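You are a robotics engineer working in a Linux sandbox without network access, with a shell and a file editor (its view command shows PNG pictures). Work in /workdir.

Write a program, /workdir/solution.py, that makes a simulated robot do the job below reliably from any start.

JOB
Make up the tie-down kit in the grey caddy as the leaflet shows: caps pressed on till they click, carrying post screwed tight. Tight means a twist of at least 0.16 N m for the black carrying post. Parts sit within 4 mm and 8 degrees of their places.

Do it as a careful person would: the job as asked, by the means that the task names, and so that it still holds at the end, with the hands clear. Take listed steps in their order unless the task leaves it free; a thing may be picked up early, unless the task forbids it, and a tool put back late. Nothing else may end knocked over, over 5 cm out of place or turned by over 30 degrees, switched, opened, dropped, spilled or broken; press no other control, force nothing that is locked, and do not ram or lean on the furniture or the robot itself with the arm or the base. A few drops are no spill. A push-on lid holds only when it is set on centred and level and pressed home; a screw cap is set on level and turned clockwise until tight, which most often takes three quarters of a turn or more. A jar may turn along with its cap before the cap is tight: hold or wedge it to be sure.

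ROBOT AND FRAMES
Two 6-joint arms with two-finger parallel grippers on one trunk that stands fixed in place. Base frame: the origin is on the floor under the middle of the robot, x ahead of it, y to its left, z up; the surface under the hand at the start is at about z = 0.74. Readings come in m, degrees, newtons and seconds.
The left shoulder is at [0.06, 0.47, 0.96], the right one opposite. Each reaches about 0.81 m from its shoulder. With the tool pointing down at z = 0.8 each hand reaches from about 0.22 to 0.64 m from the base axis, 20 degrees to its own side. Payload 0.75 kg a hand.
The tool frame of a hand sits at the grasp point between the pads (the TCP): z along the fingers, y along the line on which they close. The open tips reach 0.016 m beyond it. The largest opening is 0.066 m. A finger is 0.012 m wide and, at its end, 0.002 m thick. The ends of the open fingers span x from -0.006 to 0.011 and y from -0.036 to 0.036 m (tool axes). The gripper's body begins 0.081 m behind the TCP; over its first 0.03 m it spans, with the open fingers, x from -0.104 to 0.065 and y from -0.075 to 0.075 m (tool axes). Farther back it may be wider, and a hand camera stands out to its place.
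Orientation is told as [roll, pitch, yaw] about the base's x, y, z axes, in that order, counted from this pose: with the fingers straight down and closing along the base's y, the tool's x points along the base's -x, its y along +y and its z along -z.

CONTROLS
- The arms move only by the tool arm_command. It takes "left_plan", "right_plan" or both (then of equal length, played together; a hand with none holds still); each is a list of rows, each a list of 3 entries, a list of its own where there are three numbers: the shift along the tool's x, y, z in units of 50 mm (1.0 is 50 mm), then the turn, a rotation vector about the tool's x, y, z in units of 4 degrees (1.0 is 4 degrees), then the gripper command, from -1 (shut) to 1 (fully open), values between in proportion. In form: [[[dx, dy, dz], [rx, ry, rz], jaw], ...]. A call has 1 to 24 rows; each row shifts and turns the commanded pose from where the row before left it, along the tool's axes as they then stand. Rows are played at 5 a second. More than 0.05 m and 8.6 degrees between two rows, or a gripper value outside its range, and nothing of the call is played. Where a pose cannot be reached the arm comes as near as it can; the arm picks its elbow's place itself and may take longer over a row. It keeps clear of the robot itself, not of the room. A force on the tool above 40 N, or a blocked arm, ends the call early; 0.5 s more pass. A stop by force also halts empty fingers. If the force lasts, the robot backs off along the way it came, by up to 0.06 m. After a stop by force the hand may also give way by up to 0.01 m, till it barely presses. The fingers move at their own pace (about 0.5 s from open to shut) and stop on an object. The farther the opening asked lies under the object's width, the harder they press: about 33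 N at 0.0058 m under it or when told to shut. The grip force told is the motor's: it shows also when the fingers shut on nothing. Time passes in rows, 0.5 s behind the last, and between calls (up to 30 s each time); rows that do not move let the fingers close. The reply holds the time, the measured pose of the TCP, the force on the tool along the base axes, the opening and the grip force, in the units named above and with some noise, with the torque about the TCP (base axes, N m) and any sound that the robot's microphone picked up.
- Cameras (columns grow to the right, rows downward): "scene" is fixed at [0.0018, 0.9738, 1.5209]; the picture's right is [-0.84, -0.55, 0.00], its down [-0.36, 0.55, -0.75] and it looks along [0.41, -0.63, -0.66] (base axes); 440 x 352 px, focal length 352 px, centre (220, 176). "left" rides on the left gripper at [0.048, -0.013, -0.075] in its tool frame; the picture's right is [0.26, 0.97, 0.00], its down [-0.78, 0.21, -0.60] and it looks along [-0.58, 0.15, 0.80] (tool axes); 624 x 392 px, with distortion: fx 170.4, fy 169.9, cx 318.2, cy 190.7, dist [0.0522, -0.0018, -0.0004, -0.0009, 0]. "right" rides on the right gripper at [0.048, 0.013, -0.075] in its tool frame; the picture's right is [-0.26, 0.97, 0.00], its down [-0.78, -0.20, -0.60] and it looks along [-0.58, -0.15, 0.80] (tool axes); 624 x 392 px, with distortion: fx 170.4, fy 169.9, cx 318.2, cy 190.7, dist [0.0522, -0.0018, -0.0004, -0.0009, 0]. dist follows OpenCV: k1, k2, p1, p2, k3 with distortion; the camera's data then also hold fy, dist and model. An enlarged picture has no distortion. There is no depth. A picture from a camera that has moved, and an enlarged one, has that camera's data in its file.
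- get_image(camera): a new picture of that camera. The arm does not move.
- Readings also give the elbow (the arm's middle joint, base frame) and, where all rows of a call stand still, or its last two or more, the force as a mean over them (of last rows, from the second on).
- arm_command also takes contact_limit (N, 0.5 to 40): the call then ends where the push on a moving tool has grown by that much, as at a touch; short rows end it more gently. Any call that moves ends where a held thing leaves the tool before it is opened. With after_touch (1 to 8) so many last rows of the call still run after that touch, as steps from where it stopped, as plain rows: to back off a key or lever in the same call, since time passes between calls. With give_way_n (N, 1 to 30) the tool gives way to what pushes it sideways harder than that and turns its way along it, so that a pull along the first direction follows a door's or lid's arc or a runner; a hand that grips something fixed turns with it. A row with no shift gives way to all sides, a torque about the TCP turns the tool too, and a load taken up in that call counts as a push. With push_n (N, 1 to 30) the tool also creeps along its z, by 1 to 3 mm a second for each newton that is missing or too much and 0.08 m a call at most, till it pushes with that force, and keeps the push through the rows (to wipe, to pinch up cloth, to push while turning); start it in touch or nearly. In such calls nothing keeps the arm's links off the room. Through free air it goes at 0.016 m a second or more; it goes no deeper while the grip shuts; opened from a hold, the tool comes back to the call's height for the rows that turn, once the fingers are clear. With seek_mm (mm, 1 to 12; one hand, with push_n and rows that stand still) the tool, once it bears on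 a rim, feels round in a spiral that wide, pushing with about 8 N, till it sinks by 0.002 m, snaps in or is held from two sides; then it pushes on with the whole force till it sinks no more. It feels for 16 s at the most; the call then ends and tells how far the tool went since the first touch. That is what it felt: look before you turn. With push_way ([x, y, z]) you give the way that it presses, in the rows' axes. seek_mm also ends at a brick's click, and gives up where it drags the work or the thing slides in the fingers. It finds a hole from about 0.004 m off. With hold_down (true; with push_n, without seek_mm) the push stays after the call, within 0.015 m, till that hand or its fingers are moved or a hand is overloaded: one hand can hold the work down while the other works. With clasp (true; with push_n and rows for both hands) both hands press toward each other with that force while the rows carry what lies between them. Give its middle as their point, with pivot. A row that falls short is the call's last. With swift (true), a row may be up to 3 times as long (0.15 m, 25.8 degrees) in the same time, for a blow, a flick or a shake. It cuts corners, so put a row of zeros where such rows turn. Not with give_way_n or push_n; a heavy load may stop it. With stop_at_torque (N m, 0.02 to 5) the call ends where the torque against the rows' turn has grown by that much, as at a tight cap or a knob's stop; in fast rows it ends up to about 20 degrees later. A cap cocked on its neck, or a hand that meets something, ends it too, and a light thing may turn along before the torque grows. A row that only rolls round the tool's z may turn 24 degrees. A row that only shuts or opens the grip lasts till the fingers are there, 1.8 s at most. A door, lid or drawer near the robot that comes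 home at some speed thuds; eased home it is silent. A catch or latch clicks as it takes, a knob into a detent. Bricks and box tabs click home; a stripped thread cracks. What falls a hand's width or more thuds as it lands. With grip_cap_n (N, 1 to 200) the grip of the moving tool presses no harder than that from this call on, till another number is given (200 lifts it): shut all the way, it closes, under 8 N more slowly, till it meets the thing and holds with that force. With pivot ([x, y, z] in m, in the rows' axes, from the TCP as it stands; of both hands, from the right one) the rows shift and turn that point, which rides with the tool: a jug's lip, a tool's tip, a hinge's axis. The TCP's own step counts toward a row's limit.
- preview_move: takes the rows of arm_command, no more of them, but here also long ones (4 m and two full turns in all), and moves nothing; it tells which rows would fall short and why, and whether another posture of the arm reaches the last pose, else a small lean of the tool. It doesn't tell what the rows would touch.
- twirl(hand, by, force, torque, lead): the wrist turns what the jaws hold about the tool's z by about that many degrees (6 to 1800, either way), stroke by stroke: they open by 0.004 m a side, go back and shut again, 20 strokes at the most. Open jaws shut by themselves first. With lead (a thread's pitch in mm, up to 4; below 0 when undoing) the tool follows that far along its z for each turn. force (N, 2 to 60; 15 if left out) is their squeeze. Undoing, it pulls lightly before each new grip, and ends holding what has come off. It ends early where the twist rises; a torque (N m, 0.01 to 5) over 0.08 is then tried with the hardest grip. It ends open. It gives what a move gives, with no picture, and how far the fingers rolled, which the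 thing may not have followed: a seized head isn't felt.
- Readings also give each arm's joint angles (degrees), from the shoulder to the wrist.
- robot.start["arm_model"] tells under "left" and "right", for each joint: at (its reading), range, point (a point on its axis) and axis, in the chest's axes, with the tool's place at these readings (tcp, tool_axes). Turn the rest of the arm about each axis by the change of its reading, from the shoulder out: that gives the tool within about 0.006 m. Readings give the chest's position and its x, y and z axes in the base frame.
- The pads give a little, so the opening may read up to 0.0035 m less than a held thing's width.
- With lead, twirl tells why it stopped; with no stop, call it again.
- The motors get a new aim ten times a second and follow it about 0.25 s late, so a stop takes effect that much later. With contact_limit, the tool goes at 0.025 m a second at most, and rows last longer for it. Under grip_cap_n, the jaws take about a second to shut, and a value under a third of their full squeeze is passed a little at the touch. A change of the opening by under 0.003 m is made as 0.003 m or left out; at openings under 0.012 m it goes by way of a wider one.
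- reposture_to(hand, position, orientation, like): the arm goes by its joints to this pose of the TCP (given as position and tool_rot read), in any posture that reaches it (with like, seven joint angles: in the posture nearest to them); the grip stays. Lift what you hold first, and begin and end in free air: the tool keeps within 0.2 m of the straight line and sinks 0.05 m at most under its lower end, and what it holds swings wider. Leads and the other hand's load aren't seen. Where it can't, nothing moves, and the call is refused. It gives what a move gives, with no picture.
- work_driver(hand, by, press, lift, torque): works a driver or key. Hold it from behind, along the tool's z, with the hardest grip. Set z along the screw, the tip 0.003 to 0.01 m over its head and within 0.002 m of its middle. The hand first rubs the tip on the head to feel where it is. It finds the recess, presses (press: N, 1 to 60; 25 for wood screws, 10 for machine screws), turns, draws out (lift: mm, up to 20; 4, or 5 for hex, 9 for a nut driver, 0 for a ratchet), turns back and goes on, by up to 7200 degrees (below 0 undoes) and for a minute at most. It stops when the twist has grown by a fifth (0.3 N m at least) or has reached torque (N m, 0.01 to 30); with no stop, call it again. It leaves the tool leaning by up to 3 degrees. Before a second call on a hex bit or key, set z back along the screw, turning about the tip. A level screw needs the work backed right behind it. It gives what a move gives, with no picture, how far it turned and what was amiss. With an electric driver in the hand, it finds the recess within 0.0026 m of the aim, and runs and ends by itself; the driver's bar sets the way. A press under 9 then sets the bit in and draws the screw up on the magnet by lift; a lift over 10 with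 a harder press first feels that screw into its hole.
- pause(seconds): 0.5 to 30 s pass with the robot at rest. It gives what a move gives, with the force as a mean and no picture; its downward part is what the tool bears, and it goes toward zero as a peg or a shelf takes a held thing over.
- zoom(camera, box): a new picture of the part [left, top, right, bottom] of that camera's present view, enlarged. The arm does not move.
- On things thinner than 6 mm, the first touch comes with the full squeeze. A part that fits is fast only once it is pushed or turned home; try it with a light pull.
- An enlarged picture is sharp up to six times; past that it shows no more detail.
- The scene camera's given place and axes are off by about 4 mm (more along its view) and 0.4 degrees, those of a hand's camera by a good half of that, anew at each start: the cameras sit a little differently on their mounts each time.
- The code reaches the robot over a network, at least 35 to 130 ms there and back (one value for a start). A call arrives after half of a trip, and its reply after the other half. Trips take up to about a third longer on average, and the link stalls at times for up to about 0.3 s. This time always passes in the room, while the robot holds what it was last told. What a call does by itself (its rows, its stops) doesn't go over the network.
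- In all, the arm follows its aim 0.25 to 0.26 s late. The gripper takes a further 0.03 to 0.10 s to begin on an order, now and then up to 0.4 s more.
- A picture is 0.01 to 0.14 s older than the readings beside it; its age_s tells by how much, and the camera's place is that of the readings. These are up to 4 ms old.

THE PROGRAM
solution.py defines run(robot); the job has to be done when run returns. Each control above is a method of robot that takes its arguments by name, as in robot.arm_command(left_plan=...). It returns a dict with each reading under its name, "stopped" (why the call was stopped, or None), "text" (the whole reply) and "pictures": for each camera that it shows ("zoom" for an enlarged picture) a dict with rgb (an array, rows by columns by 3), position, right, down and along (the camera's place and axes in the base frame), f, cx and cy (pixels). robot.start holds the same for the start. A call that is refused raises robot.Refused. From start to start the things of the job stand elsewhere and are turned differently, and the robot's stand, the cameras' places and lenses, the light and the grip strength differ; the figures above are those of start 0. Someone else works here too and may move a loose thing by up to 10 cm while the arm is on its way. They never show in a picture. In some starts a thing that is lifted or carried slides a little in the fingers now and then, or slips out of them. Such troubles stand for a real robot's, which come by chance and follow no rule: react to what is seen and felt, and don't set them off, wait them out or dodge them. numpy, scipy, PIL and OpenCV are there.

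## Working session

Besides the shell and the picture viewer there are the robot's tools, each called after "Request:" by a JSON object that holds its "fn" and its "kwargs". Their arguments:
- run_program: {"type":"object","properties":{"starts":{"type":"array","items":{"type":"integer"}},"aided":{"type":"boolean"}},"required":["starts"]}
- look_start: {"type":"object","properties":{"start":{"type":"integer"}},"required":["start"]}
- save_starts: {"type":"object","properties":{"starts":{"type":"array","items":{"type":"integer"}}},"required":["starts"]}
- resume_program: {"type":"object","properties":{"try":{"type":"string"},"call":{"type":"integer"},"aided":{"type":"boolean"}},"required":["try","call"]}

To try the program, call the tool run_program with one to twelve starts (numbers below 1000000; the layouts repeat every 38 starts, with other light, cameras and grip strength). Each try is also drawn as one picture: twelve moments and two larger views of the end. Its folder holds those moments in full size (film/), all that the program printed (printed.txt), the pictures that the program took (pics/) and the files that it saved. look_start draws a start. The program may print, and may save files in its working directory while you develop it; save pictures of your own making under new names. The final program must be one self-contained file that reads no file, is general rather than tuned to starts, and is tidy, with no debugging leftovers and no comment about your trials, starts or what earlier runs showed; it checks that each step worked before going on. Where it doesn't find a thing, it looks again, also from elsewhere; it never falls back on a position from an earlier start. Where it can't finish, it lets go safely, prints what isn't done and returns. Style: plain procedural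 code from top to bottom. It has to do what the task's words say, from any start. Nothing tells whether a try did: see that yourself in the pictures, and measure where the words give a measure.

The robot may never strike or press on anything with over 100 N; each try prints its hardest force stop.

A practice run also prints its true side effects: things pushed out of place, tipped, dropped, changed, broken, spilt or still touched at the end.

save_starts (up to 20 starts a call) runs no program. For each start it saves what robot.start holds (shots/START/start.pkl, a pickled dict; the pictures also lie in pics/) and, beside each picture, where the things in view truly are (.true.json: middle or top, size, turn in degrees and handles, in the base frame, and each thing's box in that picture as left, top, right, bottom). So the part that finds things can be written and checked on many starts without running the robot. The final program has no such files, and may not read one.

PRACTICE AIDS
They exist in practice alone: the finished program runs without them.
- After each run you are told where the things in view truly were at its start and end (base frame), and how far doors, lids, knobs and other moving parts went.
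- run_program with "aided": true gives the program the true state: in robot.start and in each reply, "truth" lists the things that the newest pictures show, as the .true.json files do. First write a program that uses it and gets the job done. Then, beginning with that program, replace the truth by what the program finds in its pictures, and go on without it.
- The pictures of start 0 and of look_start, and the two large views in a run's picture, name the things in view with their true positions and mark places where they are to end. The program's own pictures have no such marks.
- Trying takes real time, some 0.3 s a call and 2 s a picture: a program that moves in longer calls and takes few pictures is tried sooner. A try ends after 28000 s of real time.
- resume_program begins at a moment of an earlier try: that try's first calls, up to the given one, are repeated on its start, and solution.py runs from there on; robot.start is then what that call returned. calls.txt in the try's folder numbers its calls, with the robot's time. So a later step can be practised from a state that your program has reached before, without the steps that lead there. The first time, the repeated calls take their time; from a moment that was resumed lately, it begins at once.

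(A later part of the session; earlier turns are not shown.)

```bash
cd /workdir && cat src/50_see.py
```

```text
# ---------------------------------------------------------------- pictures, the caddy and the arms' errors

GRID = 0.004
BIN_HEIGHT = 0.138
LIP, PLATE = 0.177, 0.6
ORIGIN = np.array([0.0, -0.8])
PLACES = np.stack(np.meshgrid(np.arange(250), np.arange(500), indexing="ij"), -1) * GRID + ORIGIN
ERROR_SPREAD = np.r_[np.array([2, 2, 3]) * MM, np.array([0.5, 1, 1, 2, 2, 4]) * DEG, spread(1.5, 0.8)]
SLOTS = {"left": np.r_[0:15, 30:33], "right": np.r_[15:33]}

loose = []
doubtful = []
seated = []


def given_pose(pic):
    T = shift(*pic["position"])
    T[:3, :3] = Rotation.from_matrix(np.stack([pic["right"], pic["down"], pic["along"]], 1)).as_matrix()
    return T


def look(hand, point=None, zoom=1.0):
    """A picture without distortion from a hand's camera, enlarged round a point of the room."""
    arm = arms[hand]
    half = np.array(arm["lens"]["rgb"].shape[1::-1]) / 2
    middle = half
    if point is not None:
        X = apply(inv(tool(hand) @ arm["mount"]), np.asarray(point))
        middle = pixels(arm["lens"], X * [1, 1, 1 / (1 + 0.05 * (X[0] ** 2 + X[1] ** 2) / X[2] ** 2)])
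    middle = np.clip(middle, half / zoom, 2 * half - half / zoom)
    box = [int(round(v)) for v in np.r_[middle - half / zoom, middle + half / zoom]]
    pic = dict(cell["robot"].zoom(camera=hand, box=box)["pictures"]["zoom"], hand=hand, gap=arm["gap"], load=arm["load"])
    pic["q"] = arm["q"] = backward(hand, given_pose(pic) @ inv(arm["given mount"]))
    pic["smooth"] = cv2.GaussianBlur(pic["rgb"].astype(np.float32), (0, 0), 0.7)
    return pic


def camera(pic):
    return true_tool(pic["hand"], pic["q"]) @ arms[pic["hand"]]["mount"]


def hidden(pic, things=(), with_load=True):
    """What the hand's fingers and their load hide, and these things, each given as (kind, pose in the room)."""
    hand, view = inv(arms[pic["hand"]]["mount"]), inv(camera(pic))
    mask = paint(pic, blank(pic), finger_solids(pic["gap"]), hand)
    if with_load and pic["load"]:
        paint(pic, mask, SOLIDS[pic["load"]["kind"]], hand @ pic["load"]["held"])
    for kind, pose in things:
        paint(pic, mask, SOLIDS[kind], view @ pose)
    return grown(mask, 2 + int(pic["f"] / 130))


def screened(pic, kind, T):
    """What the fingers and the things on the map of heights hide of a part at the pose T (camera frame)."""
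    C, mask = camera(pic), blank(pic)
    points, u, _ = edges(pic, PATTERNS[kind], T, mask)
    X = apply(C @ T, points)[:, None]
    sight = X + (C[:3, 3] - X) * np.linspace(0.03, 0.8, 80)[:, None]
    behind = (sight[..., 2] - TABLE < height_at("heights", sight) - 2 * MM).any(1)
    mask[tuple(np.round(u[behind, ::-1]).astype(int).T)] = 1
    return grown(mask, 7) | hidden(pic, with_load=False)


def in_caddy(caddy):
    return [(kind, caddy @ seat) for kind, seat in seated]


def all_pixels(rows, columns):
    return np.indices((rows, columns))[::-1].transpose(1, 2, 0)


def behind_plate(pic):
    """What the plate hides on which the arms stand; its lip juts out a little above the table."""
    heights = np.minimum([0.033, 0.103], camera(pic)[2, 3] - TABLE - 0.03)
    spots = np.array([on_table(pic, all_pixels(*blank(pic).shape), height) for height in heights])
    return ((spots[..., 0] < LIP + 6 * MM) & (np.abs(spots[..., 1]) < PLATE)).any(0)


def mat_shades(pic):
    """The colour that bare mat would have at each pixel; it is dim along the plate's lip."""
    usual = arms[pic["hand"]]["mat"]
    x, y, _ = np.moveaxis(on_table(pic, all_pixels(*blank(pic).shape)), -1, 0)
    r, g, _ = np.moveaxis(pic["smooth"] / usual, -1, 0)
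    mat = (r < 1.12 * g) & (g < 1.1) & (x < LIP + 0.06) & (np.abs(y) < PLATE - 0.04) & (hidden(pic) == 0) & ~behind_plate(pic)
    samples = [(strip, pic["smooth"][mat][np.abs(x[mat] - strip) < 0.003]) for strip in LIP + np.arange(-0.03, 0.06, 0.005)]
    strips, shades = zip(*[(strip, np.median(rgb, 0)) for strip, rgb in samples if len(rgb) > 40], (LIP + 0.06, usual))
    dim = np.dstack([np.interp(x, strips, channel) for channel in np.transpose(shades)])
    return usual + (dim - usual) * np.clip((PLATE + 0.02 - np.abs(y[..., None])) / 0.06, 0, 1)


def colours(pic):
    """Masks of the mat and of what may be each kind of part, by their colours against the mat's."""
    if "colours" not in pic:
        r, g, b = np.moveaxis(np.log((pic["smooth"] + 8) / (mat_shades(pic) + 8)), -1, 0)
        red, blue = r - g, b - g
        mat = (np.abs(red) < 0.1) & (np.abs(blue) < 0.1) & (g > -0.75)
        plain = ~mat & (np.abs(red - 0.15) < 0.25) & (np.abs(blue - 0.1) < 0.25)
        dark, orange = plain & (g < -0.55), blue < 0.1 - 0.25 * red
        pic["colours"] = {"mat": mat, "buckle": plain, "guard": dark, "post": dark, "lever": plain & (g < -0.35),
                          "black": plain & (g < -1.15), "guard top": plain & (red > 0.13), "sheen": plain & (g < 0), "blue": blue > 0.42,
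                          "hook": (red > 0.5) & ~orange, "cap": (red > 0.55) & orange,
                          "yellow": (red > 0.15) & (red <= 0.55) & (blue < -0.4)}
    return pic["colours"]


def mat_colour(pics):
    rgb = np.vstack([pic["smooth"][::3, ::3].reshape(-1, 3) for pic in pics])
    return np.median(rgb[(rgb[:, 1] > 1.1 * rgb[:, 0]) & (rgb[:, 1] > 1.03 * rgb[:, 2]) & (rgb[:, 1] > 50)], 0)


def lifted(pic, mask, points):
    """A picture's mask at points of the room; 0 outside the view."""
    X = apply(inv(camera(pic)), points)
    u = np.clip(pixels(pic, X), -10, 2000).astype(np.float32)
    return cv2.remap(mask.astype(np.float32), u[..., 0], u[..., 1], cv2.INTER_LINEAR) * (X[..., 2] > 0.01)


def on_table(pic, u, height=0.0):
    C = camera(pic)
    ray = rays(pic, np.asarray(u, float)) @ C[:3, :3].T
    return C[:3, 3] + ray * (TABLE + height - C[2, 3]) / np.minimum(ray[..., 2:], -0.01)


def votes(pics, colour, height=0.0):
    """For each place of a level plane: how many pictures show it, and how many show this colour there."""
    points = np.dstack([PLACES, np.full(PLACES.shape[:2], TABLE + height)])
    shown, coloured = np.zeros((2,) + PLACES.shape[:2], np.float32)
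    for pic in pics:
        clear = hidden(pic) == 0
        shown += lifted(pic, clear, points)
        coloured += lifted(pic, clear & colours(pic)[colour], points)
    return shown, coloured


def calibrate_fingers(pics):
    """Moves the camera's place on its hand to where the open fingertips show in these pictures."""
    arm = arms[pics[0]["hand"]]
    given, fits = inv(arm["given mount"]), []
    shifts = grid(1.2 * MM, *[(np.eye(3)[axis], -mm * MM, mm * MM) for axis, mm in enumerate((8, 8, 16))])
    for pic in pics:
        T = scan(pic, "finger", [given], shifts, blank(pic), 3.0)[0]
        cover = grown(paint(pic, blank(pic), finger_solids(OPEN)[2:], T), int(pic["f"] / 12))
        fits.append(fit(pic, "finger", T, cover, spread(4, 0.05), (12, 8, 5, 3, 2)))
    best = max(found for _, found, _ in fits)
    arm["mount"][:3, 3] = np.median([inv(T)[:3, 3] for T, found, _ in fits if found >= 0.85 * best], 0)


def caddy_pose():
    x, y, yaw = cell["state"][30:]
    return flat(x, y, TABLE, yaw)


def over_caddy(place, margin=0.0):
    return (np.abs(apply(inv(caddy_pose()), place)[..., :2]) < np.array([0.16, 0.1]) + margin).all(-1)


def doubt_caddy(mm, degrees):
    cell["covariance"][30:, 30:] += np.diag([mm * MM, mm * MM, degrees * DEG]) ** 2


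def expected_caddy(pic, x):
    """The caddy in the camera's frame for a guess of this arm's errors and of the caddy's place, and its slopes."""
    def pose(v):
        return inv(true_tool(pic["hand"], pic["q"], v[:15]) @ arms[pic["hand"]]["mount"]) @ flat(v[15], v[16], TABLE, v[17])
    T = pose(x)
    return T, np.array([offset(T, pose(x + step)) for step in np.eye(18) * 1e-5]).T / 1e-5


def learn(pic, T, info):
    """A Kalman step on the arms' errors and the caddy's place. A sighting that doesn't agree is turned down."""
    slots, start, P = SLOTS[pic["hand"]], cell["state"], cell["covariance"]
    noise = adjoint(inv(T)) * spread(0.6, 0.2)
    noise = noise @ noise.T + 2 * inv(info + np.diag(spread(50, 10) ** -2))
    x = start
    for _ in range(3):
        expected, H = expected_caddy(pic, x[slots])
        miss = offset(expected, T) + H @ (x - start)[slots]
        S = H @ P[np.ix_(slots, slots)] @ H.T + noise
        gain = P[:, slots] @ H.T @ inv(S)
        x = start + gain @ miss
    if miss @ inv(S) @ miss > 40:
        return False
    cell["state"][:], cell["covariance"] = x, P - gain @ S @ gain.T
    return True


def sight_caddy(pic, pose, rough, things=()):
    """Fits the caddy near a pose of the room; returns it in the camera's frame, the share found and the information."""
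    view = inv(camera(pic))
    cover = hidden(pic, in_caddy(pose) + list(things))
    about_lens = shift(*inv(view @ pose)[:3, 3])
    if not rough:
        sigma = np.r_[4 * MM, 4 * MM, 1.2 * MM, 0.35 * DEG, 0.35 * DEG, 1.5 * DEG]
        return fit(pic, "caddy", view @ pose, cover, sigma, (10, 6, 4, 2.5, 2), about_lens)
    poses = [view @ pose @ spin(2, turn * DEG) for turn in range(-8, 9, 2)]
    step = max(1 * MM, 1.5 * norm((view @ pose)[:3, 3]) / pic["f"])
    shifts = grid(step, *[(view[:3, axis], -0.035, 0.035) for axis in (0, 1)])
    T = scan(pic, "caddy", poses, shifts, cover, 1.5)[0]
    return fit(pic, "caddy", T, cover, spread(20, 4), (12, 8, 6, 4, 2.5, 2))


def share_in_view(pic, caddy):
    """The share of the caddy that a picture shows from high enough above."""
    points = apply(caddy, CADDY_POINTS)
    sight = camera(pic)[:3, 3] - points
    return (lifted(pic, hidden(pic) == 0, points[None]) * (sight[:, 2] > 0.42 * norm(sight, axis=1))).mean()


def right_way_round(pic, T):
    """By how much the ribs and pegs fit a picture better with the caddy at T (camera frame) than turned about."""
    pattern = [], marks(1.5, RIBS_AND_PEGS)
    found = [fit(pic, "caddy", pose, hidden(pic), spread(1, 0.3), (3, 2), pattern=pattern)[1] for pose in (T, T @ spin(2, np.pi))]
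    return found[0] - found[1]


def locate_caddy(pics):
    """Searches wide pictures for a patch of the caddy's size with mat round it, and fits the caddy there."""
    shown, bare = votes(pics, "mat")
    filled = (shown - 2 * bare) / (shown + 0.2)
    best = (-np.inf,)
    for yaw in cell["state"][32] + np.arange(-88, 92, 4) * DEG:
        spots = np.abs((np.indices((111, 111)).transpose(1, 2, 0) - 55) * GRID @ spin(2, yaw)[:2, :2])
        beyond = (spots - [0.162, 0.102]).max(2)
        inside, rim = (beyond < 0) & (beyond > -0.04), (beyond > 0.006) & (beyond < 0.03)
        scores = cv2.filter2D(filled, -1, (inside / inside.sum() - rim / rim.sum()).astype(np.float32),
                              borderType=cv2.BORDER_CONSTANT)
        best = max(best, (scores.max(), *PLACES.reshape(-1, 2)[scores.argmax()], yaw))
    _, x, y, yaw = best
    pose = flat(x, y, TABLE, yaw)
    views = sorted(pics, key=lambda pic: -share_in_view(pic, pose))[:4]
    sightings = [(pic, *sight_caddy(pic, pose, True)) for pic in views if share_in_view(pic, pose) > 0.35]
    if not seated and sum(right_way_round(pic, T) for pic, T, _, _ in sightings) < 0:
        yaw += np.pi
        sightings = [(pic, *sight_caddy(pic, flat(x, y, TABLE, yaw), True)) for pic, _, _, _ in sightings]
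    enough = max([0.45] + [found - 0.2 for _, _, found, _ in sightings])
    good = [sighting for sighting in sightings if sighting[2] > enough]
    if good:
        cell["state"][30:] = x, y, yaw
        doubt_caddy(40, 10)
    return any([learn(pic, T, info) for pic, T, _, info in good])


# ---------------------------------------------------------------- loose parts

def centre(kind, pose):
    return apply(pose, MIDDLES[kind])


def grounded(kind, pose):
    """A pose shifted so that the part's middle is over the origin and its lowest point at z = 0."""
    return shift(*-centre(kind, pose)[:2], -apply(pose, POINTS[kind])[:, 2].min()) @ pose


@cache
def lying(kind):
    """The poses in which a part may stand ready on a floor."""
    return [grounded(kind, spin(2, yaw * DEG) @ rest) for rest in RESTS[kind]
            for yaw in range(0, 180 if kind == "buckle" else 360, 360 if kind in ROUND + ("post",) and rest[2, 2] > 0.9 else 10)]


@cache
def tumbled(kind):
    """Poses turned every way, about 15 degrees apart; guards and coils are the same upside down."""
    return [grounded(kind, spin(2, yaw * DEG) @ spin(0, lean * DEG) @ spin(2, 2 * np.pi * way / ways))
            for lean in range(0, 91 if kind in ("guard", "blue", "yellow") else 181, 15) for yaw in range(0, 360, 15)
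            for ways in [1 if kind in ROUND + ("post",) else round(23 * np.sin(lean * DEG)) + 1] for way in range(ways)]


def lean_of(kind, poses):
    """The angle by which a part is tipped from the way it should lie."""
    lean = np.arccos(np.clip(poses[..., 2, 2], -1, 1))
    if kind == "post":
        return np.minimum(lean, np.abs(lean - np.pi / 2))
    return np.minimum(lean, np.pi - lean) if kind in ("guard", "blue", "yellow") else lean


def set_aside_known(pic, stray=None):
    """Marks what the robot and the caddy hide as no evidence. The kind of a stray may lie in the caddy or on its like."""
    things = in_caddy(caddy_pose())
    if stray:
        things = [(kind, pose) for kind, pose in things if alike(kind, stray)] + [("fittings", caddy_pose())] * (stray in PLAIN)
    things += [("caddy", caddy_pose())] * (not stray)
    plate, cover = behind_plate(pic), hidden(pic, things)
    if pic["load"]:
        cover |= grown(colours(pic)[pic["load"]["kind"]].astype(np.uint8), 2)
    pic.update(clear=(cover == 0) & ~plate, plate=plate, shared=0.4 * bool(stray))


def alike(kind, other):
    return kind == other or kind in PLAIN and other in PLAIN


def match(pic, place, kind, poses, reach=20):
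    """Lays a part's outline, for each of these poses on the table under a place, best on the colours near that place.

    Returns the scores, and for each pose the line of sight on which the place would then lie.
    """
    C = camera(pic)
    ahead = (place - C[:3, 3]) / norm(place - C[:3, 3])
    V = C @ nudge(np.r_[0, 0, 0, Rotation.align_vectors([C[:3, :3].T @ ahead], [[0, 0, 1]])[0].as_rotvec()])
    narrow = {"f": norm(place - C[:3, 3]) / (1.5 * MM), "cx": 45, "cy": 45}
    points = apply(V, rays(narrow, all_pixels(90 + 2 * reach, 90 + 2 * reach) - reach))
    kind = "lever" if kind == "buckle" and over_caddy(place, 0.02) else kind
    own = lifted(pic, np.where(pic["plate"], 0.4, colours(pic)[kind] * np.maximum(pic["clear"], pic["shared"])), points)
    beside = lifted(pic, colours(pic)[kind] & pic["clear"], points)
    if kind in PLAIN and not over_caddy(place, 0.02):
        beside = lifted(pic, ~colours(pic)["mat"] & pic["clear"], points)
        own = np.maximum(own, 0.8 * lifted(pic, colours(pic)["sheen"] & pic["clear"], points))
    if kind == "buckle":
        own = own - 0.4 * lifted(pic, colours(pic)["black"] & pic["clear"], points)
    scores, sights = [], []
    for pose in poses:
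        body = paint(narrow, np.zeros((90, 90), np.uint8), SOLIDS[kind], inv(V) @ shift(*place[:2], TABLE) @ pose)
        rim = grown(body, 4) - grown(body, 1)
        fits = (cv2.matchTemplate(own, body / np.float32(body.sum() + 1e-6), cv2.TM_CCORR)
                - cv2.matchTemplate(beside, rim / np.float32(rim.sum() + 1e-6), cv2.TM_CCORR))
        scores.append(fits.max())
        sights.append(np.unravel_index(fits.argmax(), fits.shape)[::-1])
    return np.array(scores), rays(narrow, np.array(sights) - reach + 44.5) @ V[:3, :3].T


def recognise(pic, place, kinds, poses=None, reach=20):
    """The best score, kind and pose for what lies near a place of the table."""
    lens, found = camera(pic)[:3, 3], []
    for kind in kinds:
        scores, sights = match(pic, place, kind, poses or lying(kind), reach)
        best = scores.argmax()
        x, y, _ = lens + sights[best] * (place[2] - lens[2]) / sights[best, 2]
        found.append((scores[best], kind, shift(x, y, TABLE) @ (poses or lying(kind))[best]))
    return max(found, key=lambda result: result[0])


def recheck(pic, part, reach):
    """Matches a part again as it lies; returns the score and the pose."""
    place = centre(part["kind"], part["pose"])
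    return recognise(pic, place, [part["kind"]], [shift(*-place[:2], -TABLE) @ part["pose"]], reach)[::2]


def grain(pic, place):
    """The size of a pixel at a place."""
    sight = place - camera(pic)[:3, 3]
    depth = max(sight @ camera(pic)[:3, 2], 0.01)
    return depth / pic["f"] * np.sqrt(depth / norm(sight))


def patches(pic, kind, known):
    """The places on the table of patches in a kind's colour that the known parts don't explain."""
    rest = colours(pic)[kind] & pic["clear"] & (hidden(pic, [(part["kind"], part["pose"]) for part in known]) == 0)
    rest = cv2.morphologyEx(rest.astype(np.uint8), cv2.MORPH_OPEN, np.ones((2, 2), np.uint8))
    found = [(stats[4], on_table(pic, middle, 0.012)) for stats, middle in zip(*cv2.connectedComponentsWithStats(rest)[2:])]
    return [place for area, place in found[1:]
            if 2e-4 < area * grain(pic, place) ** 2 < 8e-3 and grain(pic, place) < 0.003 and map_value("table", place)]


def gap_between(part, other):
    return norm(centre(part["kind"], part["pose"]) - centre(other["kind"], other["pose"]))


def in_sight(pic, part):
    return lifted(pic, pic["clear"], apply(part["pose"], POINTS[part["kind"]])[None]).mean() > 0.85


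def in_plate(part):
    """Whether a part would reach into the plate, so that it can't be there."""
    x, y, z = apply(part["pose"], POINTS[part["kind"]]).T
    return ((x < LIP - 6 * MM) & (np.abs(y) < PLATE - 0.04) & (z > TABLE + 0.038)).any()


def parts_in(pic):
    """The loose parts that a picture seems to show on the table. One that is largely hidden there counts for less."""
    found = []
    for kinds in (["hook"], ["blue"], ["yellow"], ["cap"], PLAIN, PLAIN):
        for place in patches(pic, kinds[0], found):
            score, kind, pose = recognise(pic, place, kinds)
            part = {"kind": kind, "pose": pose, "score": score, "stray": False}
            if score > 0.5 and not in_plate(part) and all(gap_between(part, other) > 0.02 for other in found):
                found.append(dict(part, score=score if in_sight(pic, part) else 0.75 * score))
    return found


def misses(kind, place):
    """The poses near a place in which a part of this kind was reached for in vain."""
    return [part["pose"] for part in cell["misses"] if part["kind"] == kind and norm(centre(kind, part["pose"]) - place) < 0.03]


def support(part, pics):
    """How well the pictures that show a part's place agree with it, the nearer ones first."""
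    place, weights, scores = centre(part["kind"], part["pose"]), [0.02], [part["score"]]
    for pic in pics:
        if in_sight(pic, part) and grain(pic, place) < 0.003:
            weights.append((0.3 / norm(place - camera(pic)[:3, 3])) ** 4)
            scores.append(recheck(pic, part, 7)[0])
    return np.average(scores, weights=weights) * 0.8 ** len(misses(part["kind"], place))


def overlap(part, other):
    """Whether two parts of much the same colour can't both be where they seem to be."""
    if not alike(part["kind"], other["kind"]):
        return False
    hulls = [cv2.convexHull(apply(p["pose"], POINTS[p["kind"]])[:, :2].astype(np.float32) / MM) for p in (part, other)]
    shared = cv2.intersectConvexConvex(*hulls)[0] / min(map(cv2.contourArea, hulls))
    return shared > 0.3 or gap_between(part, other) < 0.04


def missing(kind):
    """How many parts of a kind are neither in the caddy, nor in a hand, nor known to lie somewhere."""
    known = [part["kind"] for part in loose] + [arms[hand]["load"]["kind"] for hand in HANDS if arms[hand]["load"]]
    return sum(wanted == kind for wanted, _ in SEATS[len(seated):]) - known.count(kind)


def forget(part):
    loose[:] = [other for other in loose if other is not part]


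def note_parts(pics):
    """Renews the list of loose parts with what these pictures show.

    It holds no more of a kind than the kit needs; the rest is doubtful, and the hands only keep clear of it.
    """
    for pic in pics:
        set_aside_known(pic)
    candidates = [part for pic in pics for part in parts_in(pic)] + loose + doubtful
    for part in candidates:
        part["score"] = support(part, pics)
    candidates.sort(key=lambda part: -part["score"])
    loose[:] = doubtful[:] = []
    for part in candidates:
        if part["score"] > 0.35 and missing(part["kind"]) > 0 and not any(overlap(part, other) for other in loose):
            loose.append(part)
    for part in candidates:
        if part["score"] > (0.45 if part["kind"] == "guard" else 0.55) and not any(overlap(part, other) for other in loose + doubtful):
            doubtful.append(part)


def tumbled_at(pics, place, kind, before):
    """The score and the pose of a part that lies any way up near a place; before is its pose when last seen."""
    poses = np.array(tumbled(kind))
    axes, propped = poses[:, :3, 2], over_caddy(place, 0.035) or any(apart(shift(*place), part["pose"]) < 0.06 for part in loose)
    prior = 0.02 * axes @ before[:3, 2] - 3 * placed(poses, MIDDLES[kind][None])[:, 0, 2]
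    prior -= prior.max() + 0.12 * (np.abs(np.abs(axes[:, 2]) - 0.5) < 0.49) * (not propped)
    prior -= 0.06 * sum(np.abs(axes @ pose[:3, 2]) > 0.9 for pose in misses(kind, place))
    likely = np.argsort(-match(pics[0], place, kind, poses)[0] - prior)[:250]
    scores, sights = map(np.array, zip(*[match(pic, place, kind, poses[likely]) for pic in pics]))
    best = (scores.mean(0) + prior[likely]).argmax()
    across = [np.eye(3) - np.outer(sight, sight) / (sight @ sight) for sight in sights[:, best]]
    lenses = [camera(pic)[:3, 3] for pic in pics]
    meet = np.linalg.solve(sum(across) + 0.001 * np.eye(3), sum(map(np.dot, across, lenses)) + 0.001 * place)
    floor = FLOOR * MM * over_caddy(meet, -0.005)
    height = meet[2] - place[2] if meet[2] - place[2] > floor + 6 * MM else floor
    scatter = max(norm(A @ (meet - lens)) for A, lens in zip(across, lenses))
    return scores[:, best].mean() - 10 * scatter, shift(*meet[:2], TABLE + height) @ poses[likely[best]]


def find_stray(pics, kind, before):
    """Searches for a part that may have fallen, also in the caddy, and adds it to the loose parts."""
    found, tried = [], []
    for pic in pics:
        set_aside_known(pic, kind)
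    places = [place for pic in pics for place in patches(pic, "lever" if kind == "buckle" else kind, loose)]
    for place in sorted(places, key=lambda place: norm(place - before[:3, 3]) + 0.3 * (not map_value("was bare", place))):
        views = [pic for pic in pics if lifted(pic, hidden(pic) == 0, place + ring(0, 0, 0, 15)[None]).mean() > 0.8]
        if len(tried) < 8 and len(views) > 1 and all(norm(place - other) > 0.03 for other in tried):
            tried.append(place)
            score, pose = tumbled_at(sorted(views, key=lambda pic: grain(pic, place))[:3], place, kind, before)
            score -= 0.15 * (not map_value("was bare", centre(kind, pose)))
            ready = np.sin(lean_of(kind, pose)) < 0.3 and not over_caddy(centre(kind, pose), 0.012)
            part = {"kind": kind, "pose": laid_flat(kind, pose) if ready else pose, "score": score, "stray": not ready}
            if score > 0.45 and all(gap_between(part, other) > 0.02 for other in loose if alike(kind, other["kind"])):
                found.append(part)
    if found and missing(kind) > 0:
        loose.append(max(found, key=lambda part: part["score"]))


def slot_ahead(pic, T):
    """Above 0 where a buckle fitted at T lies the right way round: its slot's end differs in colour from the lever."""
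    ends = []
    for y in (0, 15, -15):
        points = np.array([[(x, y + along, 12) for x in range(-8, 9, 2)] for along in range(-4, 5)]) * MM
        r, g, b = np.log(sample(pic["smooth"], pixels(pic, apply(T, points))).reshape(-1, 3).T + 8)
        ends.append(np.stack([3 * (r - g), 3 * (b - g), g], 1))
    lever = np.median(ends[0], 0)
    return norm(ends[1] - lever, axis=1).mean() - norm(ends[2] - lever, axis=1).mean()


def fit_buckle(pic, near, cover, sigma):
    """Fits a buckle on the mat, turned any way, by its outline, its bright bars and its dark lever."""
    shifts, fits = grid(1.5 * MM, *[(near[:3, axis], -0.012, 0.012) for axis in (0, 1)]), []
    for start in scan(pic, "buckle top", near @ spin(2, np.arange(0, 360, 10) * DEG), shifts, cover, 2.0)[:4]:
        for way in fit(pic, "buckle top", start, cover, sigma, (6, 4, 2.5))[0] @ spin(2, np.array([0, np.pi])):
            T, found, _ = fit(pic, "buckle", way, cover, sigma / [2, 2, 1, 1, 1, 2], (4, 2.5, 2))
            others = sum(fit(pic, kind, T, cover, spread(0.7, 0.5), (3, 2))[1] for kind in ("buckle top", "lever"))
            fits.append((found + others + 0.3 * slot_ahead(pic, T), T, found))
    return max(fits, key=lambda result: result[0])[1:]


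def laid_flat(kind, pose):
    """The nearest pose in which the part rests on the table."""
    rest = max(RESTS[kind], key=lambda rest: rest[2, :3] @ pose[2, :3])
    turn = (pose @ inv(rest))[:2, :2]
    level = flat(0, 0, TABLE, np.arctan2(turn[1, 0] - turn[0, 1], turn[0, 0] + turn[1, 1])) @ rest
    return shift(*(centre(kind, pose) - centre(kind, level))[:2], 0) @ level


def shows_underside(pic, kind, T):
    """Whether a cap fitted at T shows its hole, or a buckle a bright plate instead of its dark lever."""
    spots = {"cap": (ring(0, 0, 14.5, 2, 8), ring(0, 0, 14.5, 9, 16)),
             "buckle": (ring(0, -3, 12.5, 6, 12), np.vstack([rect(0, 0, 13.7, 15.1, y) for y in (3, 9, 15)]))}[kind]
    inner, outer = (np.median(sample(pic["smooth"], pixels(pic, apply(T, points))[None]).sum(-1)) for points in spots)
    return (inner < 0.72 * outer) == (kind == "cap")


def facets(kind):
    """The turns about its axis that change a part's outline, though they don't matter."""
    return spin(2, np.array([0, 15, 30] if kind == "post" else [0]) * DEG)


def inspect(hand, part):
    """A loose part's pose as this hand finds it in a close picture; None if it isn't where it was."""
    pic = look(hand, centre(part["kind"], part["pose"]), 1.9)
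    set_aside_known(pic, part["stray"] and part["kind"])
    if part["stray"]:
        score, part["pose"] = recheck(pic, part, 10)
        return part["pose"] if score > 0.35 else None
    kind = "guard top" if part["kind"] == "guard" else part["kind"]
    poses = lying(part["kind"]) + [grounded(kind, pose @ FLIPS[kind]) for pose in lying("hook") if kind == "hook"]
    place = centre(kind, part["pose"])
    score, _, pose = recognise(pic, place, [kind], poses)
    if score > 0.2 and norm(centre(kind, pose) - place) > 0.02:
        place = centre(kind, pose)
        score, _, pose = recognise(pic, place, [kind], poses)
    if score < 0.35 or kind == "buckle" and score < recognise(pic, place, PLAIN)[0] - 0.08:
        return None
    view, cover = inv(camera(pic)), hidden(pic) | pic["plate"]
    sigma = np.r_[5 * MM, 5 * MM, 1.5 * MM, 0.5 * DEG, 0.5 * DEG, 8 * DEG]
    if kind == "buckle":
        T, found = fit_buckle(pic, view @ pose, cover, sigma)
    else:
        middle, starts = shift(*centre(kind, pose)), [view @ pose]
        if kind == "post":
            poses = view @ middle @ spin(2, np.arange(-9, 10, 3) * DEG) @ inv(middle) @ pose
            starts += scan(pic, kind, poses, grid(1.5 * MM, *[(view[:3, axis], -0.024, 0.024) for axis in (0, 1)]), cover, 2.5)[:1]
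        T, found, _ = best_fit(fit(pic, kind, start @ turn, cover, sigma, (10, 7, 4, 2.5, 2), inv(pose @ turn) @ middle)
                               for start in starts for turn in facets(kind))
    if kind in ("buckle", "cap") and kind in cell["fallen"] and score > 0.55 and shows_underside(pic, kind, T):
        T, found = T @ FLIPS[kind], max(found, score)
    pose = camera(pic) @ T
    stray = pose[2, 2] < -0.5
    part.update(pose=pose if stray else laid_flat(kind, pose), score=max(score, found), stray=stray)
    above = (centre(kind, pose) - centre(kind, part["pose"]))[2]
    enough = {"cap": 0.5, "post": 0.52, "guard top": 0.15}.get(kind, 0.25)
    return raised(part["pose"], above) if found > enough and score + found > 0.9 else None


def map_value(name, points):
    index = np.clip(np.round((points[..., :2] - ORIGIN) / GRID).astype(int), 0, np.array(PLACES.shape[:2]) - 1)
    return cell[name][index[..., 0], index[..., 1]]


def large_patches(mask):
    mask = cv2.morphologyEx(mask.astype(np.uint8), cv2.MORPH_OPEN, np.ones((3, 3), np.uint8))
    _, labels, stats, _ = cv2.connectedComponentsWithStats(mask)
    return (stats[labels, 4] > 300) & (labels > 0)


def map_table(pics):
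    """The table is the hull of the bare mat. What stands on it is in the hands' way, also the blue bin's wide rim."""
    cell["bare"] = large_patches(votes(pics, "mat")[1] > 0.8)
    hull = cv2.convexHull(cv2.findNonZero(cell["bare"].astype(np.uint8)))
    cell["table"] = cv2.fillConvexPoly(np.zeros(PLACES.shape[:2], np.uint8), hull, 1)
    shown, blue = votes(pics, "blue", BIN_HEIGHT - 0.015)
    cell["bin"] = grown(large_patches((shown > 1.5) & (blue > 0.7 * shown) & ~cell["bare"]).astype(np.uint8), 5)
```

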